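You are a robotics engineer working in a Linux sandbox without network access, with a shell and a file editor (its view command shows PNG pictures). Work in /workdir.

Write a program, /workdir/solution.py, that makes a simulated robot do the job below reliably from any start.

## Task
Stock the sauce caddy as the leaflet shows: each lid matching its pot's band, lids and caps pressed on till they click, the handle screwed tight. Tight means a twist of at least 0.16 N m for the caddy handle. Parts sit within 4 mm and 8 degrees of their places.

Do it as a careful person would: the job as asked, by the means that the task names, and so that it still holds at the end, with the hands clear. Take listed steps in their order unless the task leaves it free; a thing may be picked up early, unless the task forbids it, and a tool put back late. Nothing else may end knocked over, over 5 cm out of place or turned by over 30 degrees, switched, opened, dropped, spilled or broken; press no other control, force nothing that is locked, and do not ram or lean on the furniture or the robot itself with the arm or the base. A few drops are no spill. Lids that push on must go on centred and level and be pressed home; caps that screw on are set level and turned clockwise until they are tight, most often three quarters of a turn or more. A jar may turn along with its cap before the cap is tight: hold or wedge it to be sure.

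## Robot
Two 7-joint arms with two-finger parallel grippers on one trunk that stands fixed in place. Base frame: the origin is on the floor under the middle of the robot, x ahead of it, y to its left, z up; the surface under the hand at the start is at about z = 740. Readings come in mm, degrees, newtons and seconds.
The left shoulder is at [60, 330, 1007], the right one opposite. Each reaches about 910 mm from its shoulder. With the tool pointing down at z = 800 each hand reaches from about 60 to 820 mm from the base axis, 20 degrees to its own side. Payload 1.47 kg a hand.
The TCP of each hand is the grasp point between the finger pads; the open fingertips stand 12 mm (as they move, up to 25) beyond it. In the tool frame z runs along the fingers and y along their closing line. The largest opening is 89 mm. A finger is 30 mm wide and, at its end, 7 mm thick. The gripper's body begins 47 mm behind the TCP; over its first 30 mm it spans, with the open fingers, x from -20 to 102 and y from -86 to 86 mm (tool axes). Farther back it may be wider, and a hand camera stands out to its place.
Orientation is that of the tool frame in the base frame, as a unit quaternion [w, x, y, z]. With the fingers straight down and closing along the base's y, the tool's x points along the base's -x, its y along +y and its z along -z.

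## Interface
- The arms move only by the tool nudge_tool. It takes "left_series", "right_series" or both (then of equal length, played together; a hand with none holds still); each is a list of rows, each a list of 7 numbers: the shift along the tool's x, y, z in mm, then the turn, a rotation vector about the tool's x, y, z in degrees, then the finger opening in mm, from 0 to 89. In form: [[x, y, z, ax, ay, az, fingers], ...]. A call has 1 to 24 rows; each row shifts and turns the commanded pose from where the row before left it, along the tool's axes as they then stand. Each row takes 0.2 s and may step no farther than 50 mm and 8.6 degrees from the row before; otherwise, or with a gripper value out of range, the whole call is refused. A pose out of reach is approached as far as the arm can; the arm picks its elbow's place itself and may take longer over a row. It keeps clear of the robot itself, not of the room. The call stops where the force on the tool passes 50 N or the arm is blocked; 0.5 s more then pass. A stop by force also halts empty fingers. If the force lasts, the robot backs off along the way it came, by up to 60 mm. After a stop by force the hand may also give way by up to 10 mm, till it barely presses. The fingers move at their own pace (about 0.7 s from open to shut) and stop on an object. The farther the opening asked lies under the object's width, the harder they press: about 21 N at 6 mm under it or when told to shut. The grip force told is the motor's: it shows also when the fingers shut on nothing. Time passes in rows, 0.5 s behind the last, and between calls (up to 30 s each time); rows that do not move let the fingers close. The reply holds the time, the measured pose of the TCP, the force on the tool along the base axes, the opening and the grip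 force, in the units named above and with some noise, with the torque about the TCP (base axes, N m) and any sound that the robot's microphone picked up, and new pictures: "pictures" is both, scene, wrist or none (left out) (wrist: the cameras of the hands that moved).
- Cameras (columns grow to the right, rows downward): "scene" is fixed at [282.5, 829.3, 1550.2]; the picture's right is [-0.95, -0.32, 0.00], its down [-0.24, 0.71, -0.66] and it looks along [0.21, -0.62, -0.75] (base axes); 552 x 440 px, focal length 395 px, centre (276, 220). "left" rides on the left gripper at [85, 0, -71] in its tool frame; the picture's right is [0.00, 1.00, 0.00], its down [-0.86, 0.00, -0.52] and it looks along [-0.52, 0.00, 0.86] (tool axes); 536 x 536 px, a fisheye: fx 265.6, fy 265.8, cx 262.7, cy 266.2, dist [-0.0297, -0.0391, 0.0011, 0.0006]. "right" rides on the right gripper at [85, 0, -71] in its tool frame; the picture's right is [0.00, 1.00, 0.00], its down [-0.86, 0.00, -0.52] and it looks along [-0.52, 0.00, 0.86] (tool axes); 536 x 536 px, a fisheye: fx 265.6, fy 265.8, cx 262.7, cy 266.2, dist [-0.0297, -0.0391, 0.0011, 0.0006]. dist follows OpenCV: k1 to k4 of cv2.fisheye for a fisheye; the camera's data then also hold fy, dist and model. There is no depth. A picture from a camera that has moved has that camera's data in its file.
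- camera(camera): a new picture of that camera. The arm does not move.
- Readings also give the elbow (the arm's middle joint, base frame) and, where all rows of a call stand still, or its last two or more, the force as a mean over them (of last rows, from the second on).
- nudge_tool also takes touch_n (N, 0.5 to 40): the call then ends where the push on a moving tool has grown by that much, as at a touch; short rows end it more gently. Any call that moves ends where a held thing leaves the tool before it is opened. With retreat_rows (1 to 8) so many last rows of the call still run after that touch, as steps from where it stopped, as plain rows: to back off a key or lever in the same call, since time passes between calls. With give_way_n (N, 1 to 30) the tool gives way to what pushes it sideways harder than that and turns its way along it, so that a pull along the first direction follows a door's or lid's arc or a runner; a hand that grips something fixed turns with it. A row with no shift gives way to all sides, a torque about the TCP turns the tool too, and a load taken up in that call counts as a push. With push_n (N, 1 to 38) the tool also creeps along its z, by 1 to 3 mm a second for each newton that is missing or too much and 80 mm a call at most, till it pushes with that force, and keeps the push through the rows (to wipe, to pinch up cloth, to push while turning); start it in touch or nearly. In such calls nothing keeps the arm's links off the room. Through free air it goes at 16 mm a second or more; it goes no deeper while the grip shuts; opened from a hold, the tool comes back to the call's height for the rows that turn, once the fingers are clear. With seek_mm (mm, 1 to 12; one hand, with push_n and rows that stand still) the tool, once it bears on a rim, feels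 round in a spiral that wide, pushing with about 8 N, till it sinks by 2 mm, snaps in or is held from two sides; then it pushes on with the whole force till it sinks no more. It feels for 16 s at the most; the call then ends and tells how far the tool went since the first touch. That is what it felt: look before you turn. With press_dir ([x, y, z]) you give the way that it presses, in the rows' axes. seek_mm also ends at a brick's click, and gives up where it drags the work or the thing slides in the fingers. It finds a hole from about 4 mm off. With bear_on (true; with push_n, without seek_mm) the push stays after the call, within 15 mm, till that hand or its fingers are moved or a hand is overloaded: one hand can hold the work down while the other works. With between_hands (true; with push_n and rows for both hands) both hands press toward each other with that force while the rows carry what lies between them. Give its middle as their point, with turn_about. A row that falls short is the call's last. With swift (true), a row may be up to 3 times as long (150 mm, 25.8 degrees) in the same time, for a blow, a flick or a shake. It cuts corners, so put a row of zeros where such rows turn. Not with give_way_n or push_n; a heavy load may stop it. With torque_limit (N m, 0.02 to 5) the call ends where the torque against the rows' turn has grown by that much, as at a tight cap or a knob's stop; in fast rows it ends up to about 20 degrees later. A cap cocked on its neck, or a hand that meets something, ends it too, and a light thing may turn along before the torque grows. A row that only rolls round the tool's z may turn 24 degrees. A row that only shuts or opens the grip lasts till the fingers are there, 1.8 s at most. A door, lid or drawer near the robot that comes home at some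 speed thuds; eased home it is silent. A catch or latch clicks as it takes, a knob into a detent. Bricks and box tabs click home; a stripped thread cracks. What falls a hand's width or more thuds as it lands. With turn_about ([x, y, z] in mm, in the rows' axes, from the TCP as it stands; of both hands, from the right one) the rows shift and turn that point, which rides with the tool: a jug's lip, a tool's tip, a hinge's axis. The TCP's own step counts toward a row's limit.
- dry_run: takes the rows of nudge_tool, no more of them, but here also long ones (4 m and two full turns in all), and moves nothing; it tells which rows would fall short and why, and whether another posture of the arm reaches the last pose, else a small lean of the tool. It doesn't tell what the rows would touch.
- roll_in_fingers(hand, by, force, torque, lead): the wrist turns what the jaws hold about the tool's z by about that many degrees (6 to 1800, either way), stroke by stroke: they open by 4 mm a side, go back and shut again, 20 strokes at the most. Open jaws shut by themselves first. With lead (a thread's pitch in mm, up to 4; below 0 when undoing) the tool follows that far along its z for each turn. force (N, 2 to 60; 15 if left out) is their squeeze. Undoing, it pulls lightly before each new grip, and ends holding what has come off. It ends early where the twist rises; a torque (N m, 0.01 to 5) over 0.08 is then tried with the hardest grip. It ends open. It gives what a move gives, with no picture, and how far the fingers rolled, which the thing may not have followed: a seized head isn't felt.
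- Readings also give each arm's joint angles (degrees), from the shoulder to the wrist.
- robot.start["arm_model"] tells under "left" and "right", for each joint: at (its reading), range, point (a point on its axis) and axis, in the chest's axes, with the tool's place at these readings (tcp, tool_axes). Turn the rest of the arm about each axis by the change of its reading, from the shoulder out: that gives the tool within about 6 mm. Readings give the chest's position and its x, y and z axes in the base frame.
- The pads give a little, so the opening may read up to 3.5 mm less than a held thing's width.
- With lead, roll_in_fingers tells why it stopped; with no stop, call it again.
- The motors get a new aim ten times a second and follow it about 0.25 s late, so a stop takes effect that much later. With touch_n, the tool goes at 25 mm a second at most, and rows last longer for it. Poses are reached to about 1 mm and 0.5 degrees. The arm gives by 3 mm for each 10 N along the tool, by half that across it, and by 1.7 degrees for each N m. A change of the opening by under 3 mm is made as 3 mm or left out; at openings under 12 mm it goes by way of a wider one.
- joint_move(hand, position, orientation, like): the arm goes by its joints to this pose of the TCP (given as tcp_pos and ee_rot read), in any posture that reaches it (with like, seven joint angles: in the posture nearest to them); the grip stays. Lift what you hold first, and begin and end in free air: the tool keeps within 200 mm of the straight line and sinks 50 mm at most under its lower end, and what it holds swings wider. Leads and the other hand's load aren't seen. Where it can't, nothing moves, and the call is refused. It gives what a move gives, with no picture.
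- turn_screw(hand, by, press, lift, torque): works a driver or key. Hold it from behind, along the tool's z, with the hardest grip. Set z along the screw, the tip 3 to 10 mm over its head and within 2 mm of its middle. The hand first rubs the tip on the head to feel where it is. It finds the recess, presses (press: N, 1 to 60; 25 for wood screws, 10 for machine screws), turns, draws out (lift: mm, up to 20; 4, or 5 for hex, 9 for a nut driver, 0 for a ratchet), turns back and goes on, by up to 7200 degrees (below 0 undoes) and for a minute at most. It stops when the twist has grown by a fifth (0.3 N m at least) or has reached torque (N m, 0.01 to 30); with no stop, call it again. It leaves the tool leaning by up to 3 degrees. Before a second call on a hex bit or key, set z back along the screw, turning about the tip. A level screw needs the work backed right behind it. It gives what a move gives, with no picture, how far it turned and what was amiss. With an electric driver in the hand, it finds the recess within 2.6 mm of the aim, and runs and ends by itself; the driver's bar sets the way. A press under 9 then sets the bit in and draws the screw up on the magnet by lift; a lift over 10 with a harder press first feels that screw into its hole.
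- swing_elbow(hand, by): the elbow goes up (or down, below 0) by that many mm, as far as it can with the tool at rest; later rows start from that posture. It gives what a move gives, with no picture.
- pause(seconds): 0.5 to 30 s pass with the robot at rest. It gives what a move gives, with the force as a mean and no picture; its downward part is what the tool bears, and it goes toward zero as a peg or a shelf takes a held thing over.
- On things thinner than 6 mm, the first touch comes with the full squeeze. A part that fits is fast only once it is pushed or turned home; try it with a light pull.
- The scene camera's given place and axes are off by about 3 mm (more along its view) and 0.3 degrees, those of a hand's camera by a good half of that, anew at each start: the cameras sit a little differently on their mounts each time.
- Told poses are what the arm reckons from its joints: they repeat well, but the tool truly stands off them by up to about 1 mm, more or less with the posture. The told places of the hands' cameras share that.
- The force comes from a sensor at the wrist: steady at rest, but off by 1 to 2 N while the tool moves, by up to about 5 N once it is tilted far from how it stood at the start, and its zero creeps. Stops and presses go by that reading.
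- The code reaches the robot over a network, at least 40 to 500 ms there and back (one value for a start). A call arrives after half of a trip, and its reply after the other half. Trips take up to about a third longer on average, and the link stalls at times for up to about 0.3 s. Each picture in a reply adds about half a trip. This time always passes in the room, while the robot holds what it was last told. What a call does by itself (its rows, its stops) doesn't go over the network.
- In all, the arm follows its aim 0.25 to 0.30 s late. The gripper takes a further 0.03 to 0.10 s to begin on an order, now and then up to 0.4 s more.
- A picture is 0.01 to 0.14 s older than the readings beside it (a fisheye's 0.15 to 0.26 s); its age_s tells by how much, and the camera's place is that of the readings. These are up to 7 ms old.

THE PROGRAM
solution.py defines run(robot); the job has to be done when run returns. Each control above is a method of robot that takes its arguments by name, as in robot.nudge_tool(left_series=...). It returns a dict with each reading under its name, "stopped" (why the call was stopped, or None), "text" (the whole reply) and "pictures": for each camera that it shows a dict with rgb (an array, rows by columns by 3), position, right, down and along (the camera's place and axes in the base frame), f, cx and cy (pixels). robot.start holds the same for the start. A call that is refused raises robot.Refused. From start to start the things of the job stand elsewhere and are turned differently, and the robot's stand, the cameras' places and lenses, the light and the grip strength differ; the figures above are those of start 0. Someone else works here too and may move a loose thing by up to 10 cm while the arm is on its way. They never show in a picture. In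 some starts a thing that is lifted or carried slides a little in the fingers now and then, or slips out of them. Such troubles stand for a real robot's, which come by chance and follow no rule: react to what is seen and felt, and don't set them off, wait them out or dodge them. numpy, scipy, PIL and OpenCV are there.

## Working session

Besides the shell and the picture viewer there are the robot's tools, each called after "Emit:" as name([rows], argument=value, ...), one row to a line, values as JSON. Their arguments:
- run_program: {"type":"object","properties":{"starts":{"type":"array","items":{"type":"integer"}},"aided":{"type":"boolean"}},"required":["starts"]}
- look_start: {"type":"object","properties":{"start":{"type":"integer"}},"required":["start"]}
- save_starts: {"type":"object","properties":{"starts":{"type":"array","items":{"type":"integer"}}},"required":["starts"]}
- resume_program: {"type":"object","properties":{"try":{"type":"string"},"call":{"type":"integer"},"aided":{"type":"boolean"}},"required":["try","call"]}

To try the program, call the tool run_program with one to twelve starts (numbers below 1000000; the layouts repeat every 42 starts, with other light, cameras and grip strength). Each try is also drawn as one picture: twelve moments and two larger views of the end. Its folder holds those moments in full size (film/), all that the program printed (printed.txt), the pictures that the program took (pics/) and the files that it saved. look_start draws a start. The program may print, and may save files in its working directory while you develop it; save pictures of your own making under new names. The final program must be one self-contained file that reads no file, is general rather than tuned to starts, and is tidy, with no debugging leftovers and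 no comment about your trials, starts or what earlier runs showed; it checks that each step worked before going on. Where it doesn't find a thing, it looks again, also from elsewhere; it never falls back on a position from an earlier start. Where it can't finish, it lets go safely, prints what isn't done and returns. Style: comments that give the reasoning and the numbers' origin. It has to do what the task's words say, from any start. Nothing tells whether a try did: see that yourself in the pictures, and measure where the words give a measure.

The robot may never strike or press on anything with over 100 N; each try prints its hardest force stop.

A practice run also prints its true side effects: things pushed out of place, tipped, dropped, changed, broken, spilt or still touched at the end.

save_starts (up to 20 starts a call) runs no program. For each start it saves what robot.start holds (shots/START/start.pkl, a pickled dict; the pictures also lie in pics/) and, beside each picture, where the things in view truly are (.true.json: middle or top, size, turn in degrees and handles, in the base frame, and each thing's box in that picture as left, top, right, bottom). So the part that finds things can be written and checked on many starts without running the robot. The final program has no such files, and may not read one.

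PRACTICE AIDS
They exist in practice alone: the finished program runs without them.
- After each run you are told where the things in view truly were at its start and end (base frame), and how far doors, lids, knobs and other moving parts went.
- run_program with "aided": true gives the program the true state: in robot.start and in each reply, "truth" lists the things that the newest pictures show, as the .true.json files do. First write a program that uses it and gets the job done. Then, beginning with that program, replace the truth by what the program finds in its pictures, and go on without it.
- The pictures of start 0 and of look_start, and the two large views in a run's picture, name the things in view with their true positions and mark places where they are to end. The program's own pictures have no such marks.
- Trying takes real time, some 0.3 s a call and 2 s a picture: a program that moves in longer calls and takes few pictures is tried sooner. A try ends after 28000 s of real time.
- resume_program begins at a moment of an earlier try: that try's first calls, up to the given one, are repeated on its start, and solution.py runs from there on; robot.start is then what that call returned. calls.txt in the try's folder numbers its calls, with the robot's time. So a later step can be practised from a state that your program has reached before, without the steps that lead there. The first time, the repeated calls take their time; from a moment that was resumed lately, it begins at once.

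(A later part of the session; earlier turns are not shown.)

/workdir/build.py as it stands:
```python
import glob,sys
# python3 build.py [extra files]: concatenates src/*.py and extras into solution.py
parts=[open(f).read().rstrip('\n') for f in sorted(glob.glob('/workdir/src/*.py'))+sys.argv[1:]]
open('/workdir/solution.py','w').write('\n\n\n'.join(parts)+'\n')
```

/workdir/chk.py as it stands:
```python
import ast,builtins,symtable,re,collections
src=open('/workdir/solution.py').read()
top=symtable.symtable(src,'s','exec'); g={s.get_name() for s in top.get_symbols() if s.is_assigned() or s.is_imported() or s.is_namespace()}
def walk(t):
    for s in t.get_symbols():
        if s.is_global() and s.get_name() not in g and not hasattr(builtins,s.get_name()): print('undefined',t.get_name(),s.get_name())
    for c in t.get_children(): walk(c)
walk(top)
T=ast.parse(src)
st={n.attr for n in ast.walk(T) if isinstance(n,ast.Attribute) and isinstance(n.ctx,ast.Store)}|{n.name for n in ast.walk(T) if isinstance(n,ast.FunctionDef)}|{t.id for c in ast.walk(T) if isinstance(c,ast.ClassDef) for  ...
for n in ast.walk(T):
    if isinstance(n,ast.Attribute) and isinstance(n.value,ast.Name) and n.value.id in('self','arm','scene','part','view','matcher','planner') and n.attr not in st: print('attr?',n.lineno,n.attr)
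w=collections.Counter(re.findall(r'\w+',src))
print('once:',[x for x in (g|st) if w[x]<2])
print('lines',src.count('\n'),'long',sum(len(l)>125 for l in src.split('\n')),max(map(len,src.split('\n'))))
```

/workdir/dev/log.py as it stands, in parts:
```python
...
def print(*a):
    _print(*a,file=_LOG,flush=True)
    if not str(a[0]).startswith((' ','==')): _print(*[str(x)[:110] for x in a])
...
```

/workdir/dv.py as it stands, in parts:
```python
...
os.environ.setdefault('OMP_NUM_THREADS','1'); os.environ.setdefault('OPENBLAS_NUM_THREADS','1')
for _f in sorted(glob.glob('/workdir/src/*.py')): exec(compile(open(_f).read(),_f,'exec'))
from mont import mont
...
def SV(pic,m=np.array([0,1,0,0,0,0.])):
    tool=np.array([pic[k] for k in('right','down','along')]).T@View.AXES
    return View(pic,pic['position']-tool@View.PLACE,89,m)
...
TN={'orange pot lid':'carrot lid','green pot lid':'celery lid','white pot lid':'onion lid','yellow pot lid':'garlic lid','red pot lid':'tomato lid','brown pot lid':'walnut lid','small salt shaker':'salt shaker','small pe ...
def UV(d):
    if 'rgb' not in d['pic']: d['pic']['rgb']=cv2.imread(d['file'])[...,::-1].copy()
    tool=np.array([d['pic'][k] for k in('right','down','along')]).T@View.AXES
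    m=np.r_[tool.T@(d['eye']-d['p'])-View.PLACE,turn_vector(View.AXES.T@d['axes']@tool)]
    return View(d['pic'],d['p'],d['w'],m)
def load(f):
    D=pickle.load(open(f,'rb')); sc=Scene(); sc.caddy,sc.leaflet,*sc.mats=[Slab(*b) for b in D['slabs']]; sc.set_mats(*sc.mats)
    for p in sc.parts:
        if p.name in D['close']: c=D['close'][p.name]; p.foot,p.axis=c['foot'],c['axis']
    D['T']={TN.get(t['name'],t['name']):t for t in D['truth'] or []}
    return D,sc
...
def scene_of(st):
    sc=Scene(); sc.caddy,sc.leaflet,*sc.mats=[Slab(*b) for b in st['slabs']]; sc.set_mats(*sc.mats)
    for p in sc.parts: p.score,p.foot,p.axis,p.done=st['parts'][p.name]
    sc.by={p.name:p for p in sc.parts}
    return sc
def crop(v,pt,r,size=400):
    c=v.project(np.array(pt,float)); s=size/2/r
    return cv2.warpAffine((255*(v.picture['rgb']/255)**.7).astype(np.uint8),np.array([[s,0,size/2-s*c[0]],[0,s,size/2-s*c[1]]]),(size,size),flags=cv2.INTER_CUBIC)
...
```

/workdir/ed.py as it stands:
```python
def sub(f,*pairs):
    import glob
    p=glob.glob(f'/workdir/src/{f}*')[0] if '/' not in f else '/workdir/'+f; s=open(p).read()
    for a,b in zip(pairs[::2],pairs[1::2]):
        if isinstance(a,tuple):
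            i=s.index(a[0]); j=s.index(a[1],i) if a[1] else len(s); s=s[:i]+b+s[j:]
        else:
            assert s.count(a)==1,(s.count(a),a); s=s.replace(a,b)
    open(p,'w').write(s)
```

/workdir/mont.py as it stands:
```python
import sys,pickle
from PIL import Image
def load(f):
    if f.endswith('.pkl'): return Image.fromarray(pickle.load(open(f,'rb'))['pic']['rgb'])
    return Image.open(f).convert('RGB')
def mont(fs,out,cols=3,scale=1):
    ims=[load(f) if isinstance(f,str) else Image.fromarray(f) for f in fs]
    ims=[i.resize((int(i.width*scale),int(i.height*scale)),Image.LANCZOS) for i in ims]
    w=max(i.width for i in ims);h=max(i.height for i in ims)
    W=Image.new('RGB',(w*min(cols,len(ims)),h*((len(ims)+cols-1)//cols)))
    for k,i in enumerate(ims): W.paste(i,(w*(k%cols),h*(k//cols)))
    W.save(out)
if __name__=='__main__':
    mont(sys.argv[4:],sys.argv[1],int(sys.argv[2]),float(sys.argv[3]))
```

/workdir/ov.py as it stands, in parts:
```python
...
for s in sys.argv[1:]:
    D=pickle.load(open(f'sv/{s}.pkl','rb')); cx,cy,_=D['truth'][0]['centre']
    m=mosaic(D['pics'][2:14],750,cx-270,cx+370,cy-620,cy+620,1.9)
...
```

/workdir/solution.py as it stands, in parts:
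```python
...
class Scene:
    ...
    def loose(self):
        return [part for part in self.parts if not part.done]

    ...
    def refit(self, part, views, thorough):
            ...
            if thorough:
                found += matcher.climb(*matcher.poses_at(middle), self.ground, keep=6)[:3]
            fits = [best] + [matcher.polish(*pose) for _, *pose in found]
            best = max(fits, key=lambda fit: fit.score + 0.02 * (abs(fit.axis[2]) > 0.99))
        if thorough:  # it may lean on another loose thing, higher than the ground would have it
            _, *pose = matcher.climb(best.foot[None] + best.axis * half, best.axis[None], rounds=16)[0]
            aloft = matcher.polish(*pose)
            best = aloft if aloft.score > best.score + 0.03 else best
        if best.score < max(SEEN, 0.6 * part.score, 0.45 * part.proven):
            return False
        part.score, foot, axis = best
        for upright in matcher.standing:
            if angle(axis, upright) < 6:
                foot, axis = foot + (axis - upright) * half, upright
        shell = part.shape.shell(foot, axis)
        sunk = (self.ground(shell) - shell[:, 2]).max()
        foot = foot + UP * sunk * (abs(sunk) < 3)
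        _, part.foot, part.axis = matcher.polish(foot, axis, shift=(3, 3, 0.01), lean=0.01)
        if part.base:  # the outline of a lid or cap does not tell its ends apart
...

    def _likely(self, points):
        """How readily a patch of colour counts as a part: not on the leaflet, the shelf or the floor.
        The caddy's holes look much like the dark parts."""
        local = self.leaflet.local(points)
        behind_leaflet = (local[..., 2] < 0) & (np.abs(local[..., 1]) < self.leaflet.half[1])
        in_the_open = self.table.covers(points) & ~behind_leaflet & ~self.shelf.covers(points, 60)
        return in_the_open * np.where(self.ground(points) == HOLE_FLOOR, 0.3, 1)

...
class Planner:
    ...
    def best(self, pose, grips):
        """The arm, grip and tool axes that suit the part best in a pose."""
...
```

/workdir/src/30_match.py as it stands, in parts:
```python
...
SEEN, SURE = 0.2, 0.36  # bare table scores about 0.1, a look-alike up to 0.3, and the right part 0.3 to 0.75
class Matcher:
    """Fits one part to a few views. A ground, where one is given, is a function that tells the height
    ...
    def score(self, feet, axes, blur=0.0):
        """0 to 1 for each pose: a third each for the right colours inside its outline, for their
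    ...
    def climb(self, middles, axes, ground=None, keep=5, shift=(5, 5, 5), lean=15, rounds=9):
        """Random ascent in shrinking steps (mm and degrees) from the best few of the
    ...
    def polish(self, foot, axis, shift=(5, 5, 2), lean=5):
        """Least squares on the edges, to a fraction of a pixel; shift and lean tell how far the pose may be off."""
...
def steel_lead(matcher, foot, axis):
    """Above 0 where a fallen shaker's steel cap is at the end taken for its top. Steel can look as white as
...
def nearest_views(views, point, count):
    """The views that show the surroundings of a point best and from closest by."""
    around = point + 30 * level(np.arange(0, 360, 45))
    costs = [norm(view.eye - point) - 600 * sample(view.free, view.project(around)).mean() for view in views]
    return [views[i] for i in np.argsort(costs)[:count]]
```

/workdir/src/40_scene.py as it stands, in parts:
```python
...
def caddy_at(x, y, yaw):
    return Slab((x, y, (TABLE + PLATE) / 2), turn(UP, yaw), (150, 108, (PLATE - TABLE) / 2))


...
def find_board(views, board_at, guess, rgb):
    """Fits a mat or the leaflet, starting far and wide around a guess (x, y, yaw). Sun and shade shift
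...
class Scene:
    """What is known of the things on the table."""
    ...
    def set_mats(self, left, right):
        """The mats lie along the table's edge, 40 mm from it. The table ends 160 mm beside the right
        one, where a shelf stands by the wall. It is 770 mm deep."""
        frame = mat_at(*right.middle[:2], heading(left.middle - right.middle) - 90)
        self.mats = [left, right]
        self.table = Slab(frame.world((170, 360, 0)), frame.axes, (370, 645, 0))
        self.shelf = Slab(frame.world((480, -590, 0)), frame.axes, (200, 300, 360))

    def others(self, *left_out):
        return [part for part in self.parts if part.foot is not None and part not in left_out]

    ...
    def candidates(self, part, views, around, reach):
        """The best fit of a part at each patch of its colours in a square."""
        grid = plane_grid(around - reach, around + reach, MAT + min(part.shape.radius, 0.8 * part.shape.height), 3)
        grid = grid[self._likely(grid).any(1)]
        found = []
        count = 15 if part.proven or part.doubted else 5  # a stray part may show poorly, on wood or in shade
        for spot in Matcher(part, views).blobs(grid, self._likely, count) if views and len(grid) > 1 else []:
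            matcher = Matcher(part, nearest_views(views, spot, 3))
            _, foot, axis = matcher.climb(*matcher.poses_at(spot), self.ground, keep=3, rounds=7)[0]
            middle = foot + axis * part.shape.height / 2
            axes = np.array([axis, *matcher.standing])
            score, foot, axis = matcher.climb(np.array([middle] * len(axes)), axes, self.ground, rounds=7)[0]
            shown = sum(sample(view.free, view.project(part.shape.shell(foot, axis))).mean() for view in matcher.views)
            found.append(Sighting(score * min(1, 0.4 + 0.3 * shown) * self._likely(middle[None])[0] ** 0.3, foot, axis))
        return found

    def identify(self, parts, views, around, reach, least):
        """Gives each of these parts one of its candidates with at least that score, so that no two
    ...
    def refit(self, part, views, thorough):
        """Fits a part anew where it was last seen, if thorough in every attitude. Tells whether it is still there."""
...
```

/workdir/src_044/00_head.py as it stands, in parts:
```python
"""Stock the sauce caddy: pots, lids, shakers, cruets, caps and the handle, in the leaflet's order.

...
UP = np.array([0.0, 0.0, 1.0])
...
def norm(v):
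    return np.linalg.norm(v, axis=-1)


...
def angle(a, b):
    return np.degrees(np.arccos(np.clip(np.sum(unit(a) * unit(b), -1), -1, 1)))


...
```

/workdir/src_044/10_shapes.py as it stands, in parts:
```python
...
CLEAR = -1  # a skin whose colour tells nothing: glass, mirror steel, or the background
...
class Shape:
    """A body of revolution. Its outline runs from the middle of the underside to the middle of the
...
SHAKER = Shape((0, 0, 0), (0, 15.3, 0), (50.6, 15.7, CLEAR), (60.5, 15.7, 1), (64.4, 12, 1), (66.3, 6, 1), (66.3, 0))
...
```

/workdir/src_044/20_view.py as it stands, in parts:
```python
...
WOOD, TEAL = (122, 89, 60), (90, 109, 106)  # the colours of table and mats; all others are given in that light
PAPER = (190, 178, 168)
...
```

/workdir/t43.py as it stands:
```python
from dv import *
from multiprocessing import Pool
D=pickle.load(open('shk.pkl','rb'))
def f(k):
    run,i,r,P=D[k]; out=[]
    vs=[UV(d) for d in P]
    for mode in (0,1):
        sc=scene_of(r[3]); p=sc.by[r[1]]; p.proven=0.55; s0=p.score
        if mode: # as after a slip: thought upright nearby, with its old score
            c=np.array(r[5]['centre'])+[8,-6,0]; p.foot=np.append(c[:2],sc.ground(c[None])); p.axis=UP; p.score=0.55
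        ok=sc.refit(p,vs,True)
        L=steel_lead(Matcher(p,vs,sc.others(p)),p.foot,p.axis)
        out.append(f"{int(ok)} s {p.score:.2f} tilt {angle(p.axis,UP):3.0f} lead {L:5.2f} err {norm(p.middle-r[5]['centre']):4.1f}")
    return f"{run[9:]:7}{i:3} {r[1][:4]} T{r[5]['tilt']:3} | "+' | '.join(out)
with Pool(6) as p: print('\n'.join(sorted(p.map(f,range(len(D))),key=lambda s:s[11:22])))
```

View /workdir/v/a.png

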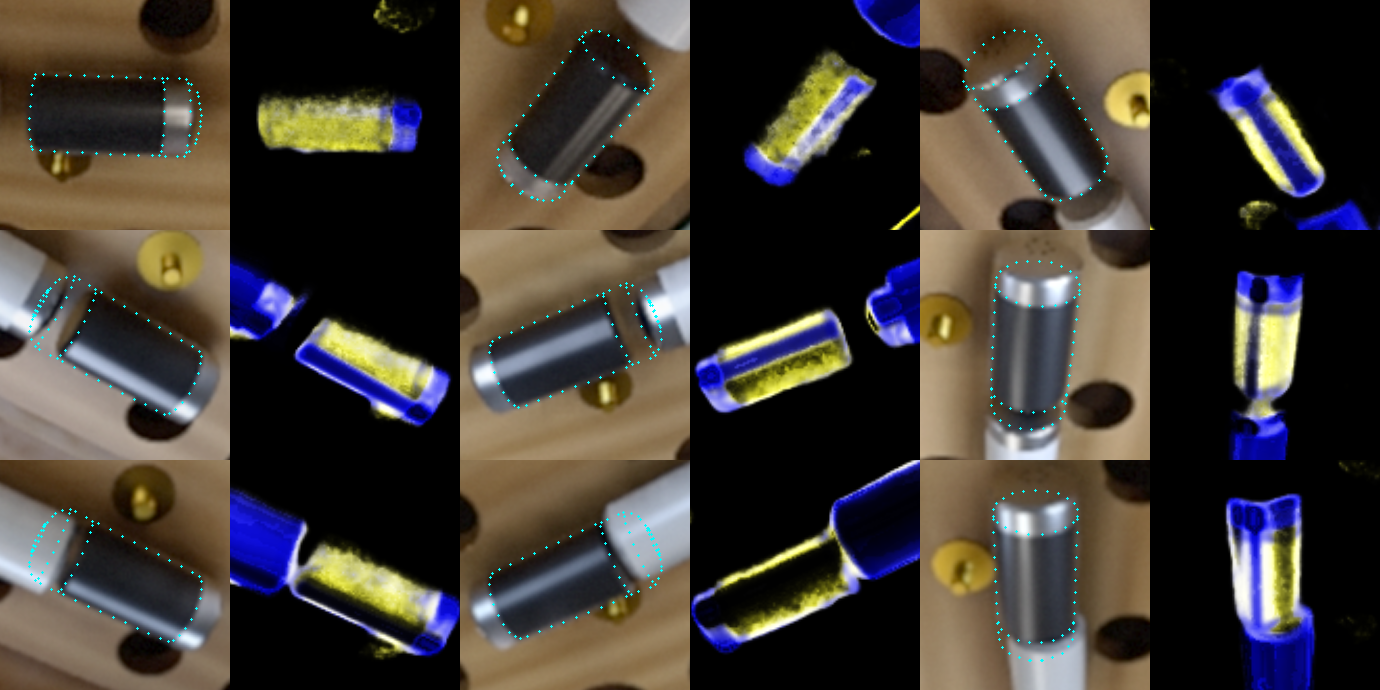

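```bash
cd /workdir && cat > t45.py <<'E'
from dv import *
from multiprocessing import Pool
D=pickle.load(open('shk.pkl','rb'))
S={'old':SHAKER,
 'band':Shape((0, 0, 0), (0, 15.3, 0), (50.6, 15.7, 1), (60.5, 15.7, CLEAR), (64.4, 12, CLEAR), (66.3, 6, CLEAR), (66.3, 0)),
 'both':Shape((0, 0, 0), (0, 15.3, 0), (50.6, 15.7, 1), (60.5, 15.7, 1), (64.4, 12, 1), (66.3, 6, 1), (66.3, 0))}
def f(k):
    run,i,r,P=D[k]; out=[]
    vs=[UV(d) for d in P]
    sc=scene_of(r[3]); p=sc.by[r[1]]; a=r[4][1]; c=np.array(r[5]['centre'])
    m=Matcher(p,vs,sc.others(p))
    if a[2]<.9 and steel_lead(m,c-a*33.15,a)<0: a=-a
    for n,s in S.items():
        m.shape=s
        g=[m.polish(*m.climb(c[None],sg*a[None],lean=3,rounds=12,shift=(8,8,2))[0][1:]) for sg in (1,-1)]
        out.append(f"{g[0].score:.2f}/{g[1].score:.2f} e{norm(g[0].foot+g[0].axis*33.15-c):4.1f}")
    return f"{run[9:]:7}{i:3} {r[1][:4]} T{r[5]['tilt']:3} | "+' | '.join(out)
with Pool(6) as p: print('\n'.join(sorted(p.map(f,range(len(D))),key=lambda s:s[11:22])[:36]))
E
time python3 t45.py
```

```text
21      19 pepp T  0 | 0.59/0.39 e 1.4 | 0.50/0.35 e 1.4 | 0.59/0.35 e 1.4
33      19 pepp T  0 | 0.53/0.35 e 0.6 | 0.40/0.31 e 0.6 | 0.52/0.31 e 0.6
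63      19 pepp T  0 | 0.58/0.38 e 1.0 | 0.49/0.34 e 0.9 | 0.57/0.34 e 1.0
75      19 pepp T  0 | 0.49/0.34 e 1.1 | 0.39/0.30 e 1.1 | 0.47/0.30 e 1.1
840034  19 pepp T  0 | 0.57/0.38 e 0.6 | 0.46/0.34 e 0.6 | 0.56/0.34 e 0.7
21      23 pepp T 90 | 0.40/0.34 e 1.3 | 0.45/0.33 e 1.3 | 0.44/0.34 e 1.2
21      25 pepp T 90 | 0.36/0.31 e 2.4 | 0.41/0.28 e 0.8 | 0.41/0.29 e 0.8
21      29 pepp T 90 | 0.30/0.29 e 0.5 | 0.36/0.27 e 0.4 | 0.35/0.28 e 0.5
33      23 pepp T 90 | 0.45/0.34 e 0.7 | 0.51/0.38 e 0.7 | 0.48/0.38 e 0.7
33      25 pepp T 90 | 0.44/0.35 e 0.9 | 0.50/0.39 e 0.9 | 0.49/0.38 e 0.9
33      29 pepp T 90 | 0.36/0.30 e 0.9 | 0.42/0.33 e 0.9 | 0.40/0.31 e 1.0
36      19 pepp T 90 | 0.38/0.35 e 0.8 | 0.44/0.37 e 0.9 | 0.41/0.36 e 0.8
36      23 pepp T 90 | 0.49/0.42 e 1.3 | 0.53/0.46 e 1.3 | 0.53/0.45 e 1.3
36      26 pepp T 90 | 0.54/0.43 e 1.0 | 0.55/0.46 e 1.1 | 0.57/0.46 e 1.0
63      23 pepp T 90 | 0.47/0.38 e 2.1 | 0.50/0.41 e 1.7 | 0.50/0.40 e 2.1
63      28 pepp T 90 | 0.46/0.37 e 2.7 | 0.49/0.40 e 2.4 | 0.50/0.39 e 1.9
75      23 pepp T 90 | 0.54/0.46 e 1.0 | 0.55/0.46 e 1.0 | 0.57/0.46 e 1.0
75      27 pepp T 90 | 0.31/0.28 e 1.0 | 0.38/0.29 e 1.1 | 0.35/0.28 e 0.9
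840034  23 pepp T 90 | 0.48/0.42 e 1.2 | 0.52/0.40 e 1.3 | 0.54/0.41 e 1.1
840034  27 pepp T 90 | 0.29/0.30 e 1.1 | 0.34/0.31 e 1.2 | 0.33/0.31 e 1.2
36       1 salt T  0 | 0.55/0.43 e 1.1 | 0.40/0.44 e 1.1 | 0.51/0.45 e 1.1
840034   1 salt T  0 | 0.52/0.43 e 0.8 | 0.38/0.42 e 0.9 | 0.51/0.42 e 1.0
21       1 salt T 90 | 0.44/0.45 e 1.9 | 0.50/0.44 e 1.9 | 0.47/0.47 e 1.9
21       5 salt T 90 | 0.51/0.47 e 1.4 | 0.54/0.50 e 1.4 | 0.54/0.49 e 1.3
21       9 salt T 90 | 0.48/0.46 e 2.0 | 0.52/0.50 e 2.1 | 0.51/0.48 e 2.0
21      13 salt T 90 | 0.47/0.46 e 1.3 | 0.50/0.44 e 1.2 | 0.49/0.45 e 1.2
21      17 salt T 90 | 0.48/0.46 e 1.9 | 0.51/0.50 e 2.0 | 0.50/0.48 e 1.8
33       1 salt T 90 | 0.46/0.48 e 0.9 | 0.51/0.43 e 1.0 | 0.48/0.47 e 1.0
33       5 salt T 90 | 0.51/0.50 e 1.6 | 0.54/0.46 e 1.7 | 0.53/0.48 e 1.5
33       9 salt T 90 | 0.50/0.47 e 0.8 | 0.55/0.50 e 0.8 | 0.52/0.48 e 0.8
33      13 salt T 90 | 0.53/0.53 e 1.3 | 0.57/0.51 e 2.2 | 0.57/0.54 e 2.1
33      17 salt T 90 | 0.50/0.47 e 1.5 | 0.55/0.50 e 1.4 | 0.53/0.49 e 1.5
36       5 salt T 90 | 0.54/0.50 e 1.6 | 0.56/0.50 e 1.6 | 0.57/0.52 e 1.9
36       9 salt T 90 | 0.48/0.42 e 1.3 | 0.53/0.45 e 1.3 | 0.50/0.44 e 1.3
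36      13 salt T 90 | 0.47/0.48 e 1.5 | 0.54/0.47 e 1.5 | 0.52/0.48 e 1.6
36      17 salt T 90 | 0.48/0.41 e 0.7 | 0.51/0.44 e 0.9 | 0.50/0.43 e 1.0
real	0m17.555s
user	0m32.062s
sys	0m1.975s
```

```bash
cd /workdir && python3 - <<'E'
from ed import sub
sub('10','(50.6, 15.7, CLEAR)','(50.6, 15.7, 1)',"a shaker's body and dome","a shaker's body and steel top","tells nothing: glass, mirror steel, or the background","tells nothing: glass, a mirroring face, or the background")
E
python3 t43.py | head -24; cat > t46.py <<'E'
import sys,os
src=sys.argv[1]
exec(open('dv.py').read().replace('/workdir/src/','/workdir/'+src+'/'))
from multiprocessing import Pool
def f(s):
    D=pickle.load(open(f'sv/{s}.pkl','rb')); vs=[SV(p) for p in D['pics']]; T={TN.get(t['name'],t['name']):t for t in D['truth']}
    sc=Scene(); t=T['sauce caddy']; sc.caddy=caddy_at(*t['centre'][:2],t['yaw']); x,y,_=sc.caddy.middle
    sc.leaflet=find_board(vs,leaflet_at,(x+220,y,0),PAPER); m=[find_board(vs,mat_at,(x-20,y+310*k,0),TEAL) for k in(1,-1)]
    if not all(m) or not sc.leaflet: return s,None
    sc.set_mats(*m); sc.identify(sc.parts,vs,sc.caddy.middle,700,0.6*SEEN)
    return s,{p.name:(p.score,None if p.foot is None else p.middle,angle(p.axis,UP),T.get(p.name)) for p in sc.parts}
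with Pool(4) as p: pickle.dump(dict(p.map(f,range(42),1)),open(f'id_{src}.pkl','wb'))
E
nproc; (time python3 t46.py src; time python3 t46.py src_044) > t46.out 2>&1 &
```

```text
21      19 pepp T  0 | 1 s 0.59 tilt   0 lead  0.75 err  1.2 | 1 s 0.59 tilt   0 lead  0.75 err  1.2
33      19 pepp T  0 | 1 s 0.52 tilt   0 lead  0.88 err  0.3 | 1 s 0.52 tilt   0 lead  0.88 err  0.2
63      19 pepp T  0 | 1 s 0.57 tilt   0 lead  0.77 err  0.2 | 1 s 0.57 tilt   0 lead  0.77 err  0.2
75      19 pepp T  0 | 1 s 0.47 tilt   0 lead  0.92 err  1.0 | 1 s 0.47 tilt   0 lead  0.91 err  1.0
840034  19 pepp T  0 | 1 s 0.56 tilt   0 lead  0.73 err  0.2 | 1 s 0.56 tilt   0 lead  0.73 err  0.2
21      23 pepp T 90 | 1 s 0.44 tilt  91 lead  0.96 err  1.2 | 1 s 0.44 tilt  91 lead  0.96 err  1.2
21      25 pepp T 90 | 1 s 0.41 tilt  92 lead  0.90 err  1.1 | 1 s 0.42 tilt  93 lead  0.89 err  1.2
21      29 pepp T 90 | 1 s 0.35 tilt  90 lead  1.01 err  0.3 | 1 s 0.35 tilt  91 lead  1.01 err  0.2
33      23 pepp T 90 | 1 s 0.49 tilt  93 lead  0.89 err  1.1 | 1 s 0.49 tilt  93 lead  0.89 err  1.1
33      25 pepp T 90 | 1 s 0.49 tilt  93 lead  0.80 err  1.1 | 1 s 0.49 tilt  93 lead  0.80 err  1.0
33      29 pepp T 90 | 1 s 0.40 tilt  92 lead  0.73 err  1.1 | 1 s 0.40 tilt  92 lead  0.73 err  1.1
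36      19 pepp T 90 | 1 s 0.41 tilt  91 lead  0.89 err  0.9 | 1 s 0.41 tilt  91 lead  0.90 err  0.9
36      23 pepp T 90 | 1 s 0.53 tilt  90 lead  0.69 err  1.3 | 1 s 0.53 tilt  90 lead  0.70 err  1.3
36      26 pepp T 90 | 1 s 0.57 tilt  90 lead  0.73 err  1.0 | 1 s 0.57 tilt  90 lead  0.72 err  1.1
63      23 pepp T 90 | 1 s 0.50 tilt  90 lead  0.89 err  1.4 | 1 s 0.50 tilt  90 lead  0.89 err  1.5
63      28 pepp T 90 | 1 s 0.49 tilt  89 lead  0.90 err  1.6 | 1 s 0.49 tilt  89 lead  0.90 err  1.6
75      23 pepp T 90 | 1 s 0.57 tilt  90 lead  0.89 err  1.0 | 1 s 0.57 tilt  90 lead  0.89 err  1.0
75      27 pepp T 90 | 1 s 0.36 tilt  91 lead  0.96 err  0.8 | 1 s 0.36 tilt  91 lead  0.96 err  1.0
840034  23 pepp T 90 | 1 s 0.54 tilt  90 lead  0.98 err  1.1 | 1 s 0.54 tilt  90 lead  0.98 err  1.1
840034  27 pepp T 90 | 1 s 0.33 tilt  92 lead  1.09 err  1.3 | 1 s 0.34 tilt  90 lead  1.10 err  0.9
36       1 salt T  0 | 1 s 0.51 tilt   0 lead  0.23 err  0.3 | 1 s 0.51 tilt   0 lead  0.23 err  0.3
840034   1 salt T  0 | 1 s 0.51 tilt   0 lead  0.24 err  0.7 | 1 s 0.51 tilt   0 lead  0.24 err  0.7
21       1 salt T 90 | 1 s 0.47 tilt  91 lead  0.33 err  1.8 | 1 s 0.47 tilt  91 lead  0.33 err  1.8
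21       5 salt T 90 | 1 s 0.54 tilt  88 lead  0.31 err  0.6 | 1 s 0.54 tilt  91 lead  0.33 err  1.4
2
```

```bash
cd /workdir && sleep 560; cat t46.out; ls id_*
```

```text
ls: cannot access 'id_*': No such file or directory
```

```bash
cd /workdir && sleep 570; cat t46.out; ls id_*; ps aux | grep t46 | head
```

```text
real	9m28.535s
user	18m20.007s
sys	0m21.443s

real	9m20.891s
user	18m0.851s
sys	0m27.950s
id_src.pkl
id_src_044.pkl
agent     4243  0.0  0.0   4320  2632 ?        S    17:35   0:00 grep t46
```

```bash
cd /workdir && cat > t47.py <<'E'
import pickle,numpy as np
A,B=[pickle.load(open(f'id_{s}.pkl','rb')) for s in('src_044','src')]
def bad(r): return [(n,None if m is None else int(np.linalg.norm(m-t['centre'])),round(float(s),2)) for n,(s,m,a,t) in r.items() if m is None or t and (np.linalg.norm(m-t['centre'])>12 or 'shaker' in n and abs(a-t['tilt'])>25)]
for s in range(42):
    if not A[s]: continue
    ch=[(n,round(float(A[s][n][0]),2),round(float(B[s][n][0]),2)) for n in A[s] if (A[s][n][1] is None)!=(B[s][n][1] is None) or A[s][n][1] is not None and np.linalg.norm(A[s][n][1]-B[s][n][1])>10]
    if bad(A[s]) or bad(B[s]) or ch: print(s,'old',bad(A[s]),'new',bad(B[s]),'moved',ch)
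for n in('salt shaker','pepper shaker'):
    for X in A,B: print(n,np.percentile([X[s][n][0] for s in X if X[s]],[0,10,50,90]).round(2))
E
python3 t47.py
```

```text
9 old [('walnut pot', 774, 0.22)] new [('walnut pot', 774, 0.22)] moved []
13 old [] new [('pepper shaker', 161, 0.26)] moved [('pepper shaker', 0.45, 0.26)]
14 old [('salt shaker', 580, 0.66), ('pepper shaker', 584, 0.58)] new [('salt shaker', 579, 0.66), ('pepper shaker', 584, 0.6)] moved []
21 old [('pepper shaker', 16, 0.61)] new [('salt shaker', 12, 0.52)] moved [('pepper shaker', 0.61, 0.63)]
34 old [('salt shaker', 626, 0.28)] new [('onion pot', 523, 0.29), ('salt shaker', 768, 0.32)] moved [('onion pot', 0.48, 0.29), ('salt shaker', 0.28, 0.32)]
36 old [('pepper shaker', 272, 0.19)] new [] moved [('pepper shaker', 0.19, 0.43), ('vinegar cap', 0.44, 0.35)]
salt shaker [0.28 0.43 0.5  0.55]
salt shaker [0.32 0.43 0.52 0.56]
pepper shaker [0.19 0.42 0.49 0.53]
pepper shaker [0.26 0.42 0.5  0.56]
```

```bash
cd /workdir && cat > t48.py <<'E'
import sys,os
src=sys.argv[1]
exec(open('dv.py').read().replace('/workdir/src/','/workdir/'+src+'/'))
ims=[]
for s,n in((13,'pepper shaker'),(34,'salt shaker')):
    D=pickle.load(open(f'sv/{s}.pkl','rb')); vs=[SV(p) for p in D['pics']]; T={TN.get(t['name'],t['name']):t for t in D['truth']}
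    sc=Scene(); t=T['sauce caddy']; sc.caddy=caddy_at(*t['centre'][:2],t['yaw']); x,y,_=sc.caddy.middle
    sc.leaflet=find_board(vs,leaflet_at,(x+220,y,0),PAPER); sc.set_mats(*[find_board(vs,mat_at,(x-20,y+310*k,0),TEAL) for k in(1,-1)])
    p={p.name:p for p in sc.parts}[n]; c=np.array(T[n]['centre'])
    print(s,n,c,T[n]['tilt'],[(round(float(f.score),2),int(norm(f.foot+f.axis*33-c)),int(angle(f.axis,UP))) for f in sc.candidates(p,vs,sc.caddy.middle,700)])
    ims+=[crop(v,c,50,220) for v in nearest_views(vs,c,3)]
cv2.imwrite('v/a.png',np.hstack(ims)[...,::-1])
E
python3 t48.py src_044 & python3 t48.py src; wait
```

```text
13 pepper shaker [ 339. -118.  783.] 0 [(0.4, 439, 0), (0.19, 232, 17), (0.17, 89, 6), (0.12, 72, 2), (0.26, 19, 31), (0.45, 1, 3), (0.13, 617, 90), (0.0, 292, 20), (0.14, 212, 82)]
34 salt shaker [443. 380. 783.] 0 [(0.0, 433, 78), (0.32, 768, 3), (0.28, 626, 12), (0.0, 380, 102), (0.19, 330, 68), (0.0, 686, 89), (0.0, 397, 93)]
13 pepper shaker [ 339. -118.  783.] 0 [(0.42, 439, 0), (0.21, 227, 8), (0.19, 80, 17), (0.19, 69, 21), (0.25, 15, 29), (0.0, 298, 44), (0.0, 263, 80), (0.0, 328, 28), (0.26, 161, 89)]
34 salt shaker [443. 380. 783.] 0 [(0.0, 433, 77), (0.32, 768, 3), (0.0, 640, 84), (0.0, 378, 100), (0.0, 327, 81), (0.34, 671, 100), (0.0, 687, 88)]
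```

View /workdir/v/a.png

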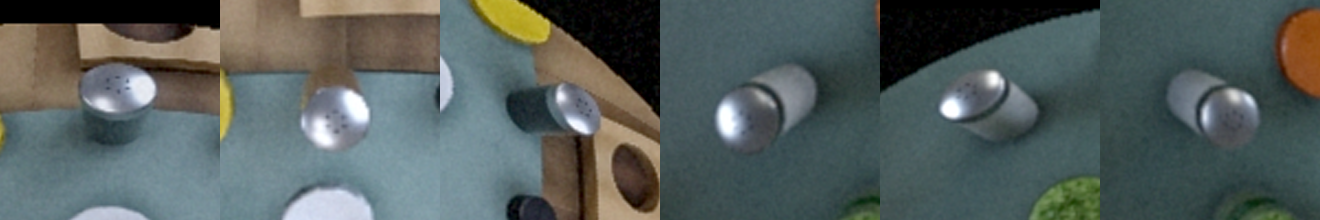

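```bash
cd /workdir && python3 - <<'E'
from ed import sub
sub('40','''        count = 15 if part.proven or part.doubted else 5  # a stray part may show poorly, on wood or in shade
''','''        # A shaker's greys stand out little, and a stray part may show poorly, on wood or in shade.
        count = 15 if part.shape is SHAKER or part.proven or part.doubted else 5
''')
E
sed -i 's/Pool(4)/Pool(2)/' t46.py; (time python3 t46.py src) > t46.out 2>&1 & sleep 575; cat t46.out
```

```text
(no output)
```

```bash
cd /workdir && while pgrep -f "t46.py src" >/dev/null; do sleep 5; done; cat t46.out; python3 t47.py
```

```text
real	10m41.953s
user	20m52.524s
sys	0m15.779s
9 old [('walnut pot', 774, 0.22)] new [('walnut pot', 774, 0.22)] moved []
14 old [('salt shaker', 580, 0.66), ('pepper shaker', 584, 0.58)] new [('salt shaker', 579, 0.66), ('pepper shaker', 584, 0.6)] moved []
21 old [('pepper shaker', 16, 0.61)] new [('salt shaker', 12, 0.52)] moved [('pepper shaker', 0.61, 0.63)]
34 old [('salt shaker', 626, 0.28)] new [] moved [('salt shaker', 0.28, 0.33)]
36 old [('pepper shaker', 272, 0.19)] new [] moved [('pepper shaker', 0.19, 0.43), ('vinegar cap', 0.44, 0.35)]
salt shaker [0.28 0.43 0.5  0.55]
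salt shaker [0.33 0.43 0.52 0.56]
pepper shaker [0.19 0.42 0.49 0.53]
pepper shaker [0.29 0.43 0.5  0.56]
```

```bash
cd /workdir && cat > t49.py <<'E'
from dv import *
from multiprocessing import Pool
D=pickle.load(open('shk.pkl','rb'))
def f(k):
    run,i,r,P=D[k]
    vs=[UV(d) for d in P]
    sc=scene_of(r[3]); p=sc.by[r[1]]; q=sc.by['pepper shaker' if 'salt' in r[1] else 'salt shaker']; p.score=0
    sc.refit(p,vs,True); s=p.score
    q.foot,q.axis,q.score=p.foot,p.axis,0; p.foot=None
    ok=sc.refit(q,vs,True); s2=Matcher(p.__class__(p.name,p.shape,p.colours,(0,0)),vs).score(q.foot[None],q.axis[None])[0]
    return f"{run[9:]:7}{i:3} {r[1][:4]} T{r[5]['tilt']:3} | right {s:.2f} wrong {q.score:.2f} right at wrong's pose {s2:.2f}"
with Pool(2) as p: print('\n'.join(sorted(p.map(f,[k for k in range(len(D)) if D[k][2][5]['tilt']==0 or k%4==0]),key=lambda s:s[11:22])))
E
python3 t49.py; python3 - <<'E'
from dv import *
D=pickle.load(open('sv/14.pkl','rb')); vs=[SV(p) for p in D['pics']]; T={TN.get(t['name'],t['name']):t for t in D['truth']}
ims=[crop(v,T[n]['centre'],50,220) for n in('salt shaker','pepper shaker') for v in nearest_views(vs,np.array(T[n]['centre']),3)]
cv2.imwrite('v/a.png',np.hstack(ims)[...,::-1])
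E
```

```text
21      19 pepp T  0 | right 0.59 wrong 0.41 right at wrong's pose 0.58
33      19 pepp T  0 | right 0.52 wrong 0.40 right at wrong's pose 0.51
63      19 pepp T  0 | right 0.57 wrong 0.39 right at wrong's pose 0.55
75      19 pepp T  0 | right 0.47 wrong 0.35 right at wrong's pose 0.47
840034  19 pepp T  0 | right 0.56 wrong 0.40 right at wrong's pose 0.55
21      29 pepp T 90 | right 0.35 wrong 0.27 right at wrong's pose 0.35
33      25 pepp T 90 | right 0.49 wrong 0.36 right at wrong's pose 0.47
36      23 pepp T 90 | right 0.53 wrong 0.41 right at wrong's pose 0.53
63      23 pepp T 90 | right 0.50 wrong 0.41 right at wrong's pose 0.49
75      23 pepp T 90 | right 0.57 wrong 0.43 right at wrong's pose 0.57
840034  23 pepp T 90 | right 0.54 wrong 0.39 right at wrong's pose 0.53
36       1 salt T  0 | right 0.51 wrong 0.37 right at wrong's pose 0.50
840034   1 salt T  0 | right 0.51 wrong 0.39 right at wrong's pose 0.49
21       1 salt T 90 | right 0.47 wrong 0.23 right at wrong's pose 0.47
21      17 salt T 90 | right 0.50 wrong 0.25 right at wrong's pose 0.51
33      13 salt T 90 | right 0.58 wrong 0.24 right at wrong's pose 0.57
36       9 salt T 90 | right 0.51 wrong 0.24 right at wrong's pose 0.51
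63       9 salt T 90 | right 0.54 wrong 0.22 right at wrong's pose 0.54
75       9 salt T 90 | right 0.49 wrong 0.23 right at wrong's pose 0.49
840034   9 salt T 90 | right 0.44 wrong 0.24 right at wrong's pose 0.43
```

View /workdir/v/a.png

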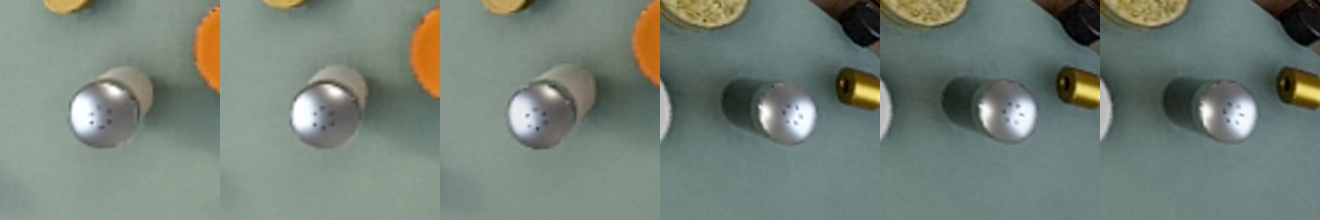

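```bash
cd /workdir && python3 - <<'E'
from ed import sub
sub('40','''        if best.score < max(SEEN, 0.6 * part.score, 0.45 * part.proven):
            return False
''','''        if best.score < max(SEEN, 0.6 * part.score, 0.45 * part.proven) or thorough and self._twin(part, views, best):
            return False
''','''    def _likely(self, points):''','''    def _twin(self, part, views, sighting):
        """Whether a shaker is in truth the other one. From above they look alike, but not from the side."""
        scores = {other: Matcher(other, views).score(sighting.foot[None], sighting.axis[None])[0]
                  for other in self.loose() if other.shape is part.shape is SHAKER}
        return part in scores and max(scores.values()) > scores[part] + 0.03

    def _likely(self, points):''')
E
python3 t49.py; python3 t43.py | awk '{print $3,$(NF-9),$(NF-1)}' >/dev/null; python3 t43.py | grep -c "| 1 .*| 1 "; python3 build.py && python3 chk.py; wc solution.py
```

```text
21      19 pepp T  0 | right 0.59 wrong 0.00 right at wrong's pose 0.58
33      19 pepp T  0 | right 0.52 wrong 0.00 right at wrong's pose 0.51
63      19 pepp T  0 | right 0.57 wrong 0.00 right at wrong's pose 0.55
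75      19 pepp T  0 | right 0.47 wrong 0.00 right at wrong's pose 0.47
840034  19 pepp T  0 | right 0.56 wrong 0.00 right at wrong's pose 0.55
21      29 pepp T 90 | right 0.35 wrong 0.00 right at wrong's pose 0.35
33      25 pepp T 90 | right 0.49 wrong 0.00 right at wrong's pose 0.48
36      23 pepp T 90 | right 0.53 wrong 0.00 right at wrong's pose 0.53
63      23 pepp T 90 | right 0.50 wrong 0.00 right at wrong's pose 0.50
75      23 pepp T 90 | right 0.57 wrong 0.00 right at wrong's pose 0.57
840034  23 pepp T 90 | right 0.54 wrong 0.00 right at wrong's pose 0.53
36       1 salt T  0 | right 0.51 wrong 0.00 right at wrong's pose 0.50
840034   1 salt T  0 | right 0.51 wrong 0.00 right at wrong's pose 0.49
21       1 salt T 90 | right 0.47 wrong 0.00 right at wrong's pose 0.47
21      17 salt T 90 | right 0.50 wrong 0.00 right at wrong's pose 0.51
33      13 salt T 90 | right 0.58 wrong 0.00 right at wrong's pose 0.59
36       9 salt T 90 | right 0.51 wrong 0.00 right at wrong's pose 0.51
63       9 salt T 90 | right 0.54 wrong 0.00 right at wrong's pose 0.54
75       9 salt T 90 | right 0.49 wrong 0.00 right at wrong's pose 0.49
840034   9 salt T 90 | right 0.44 wrong 0.00 right at wrong's pose 0.44
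50
once: []
lines 1775 long 0 120
 1775 12475 97221 solution.py
```

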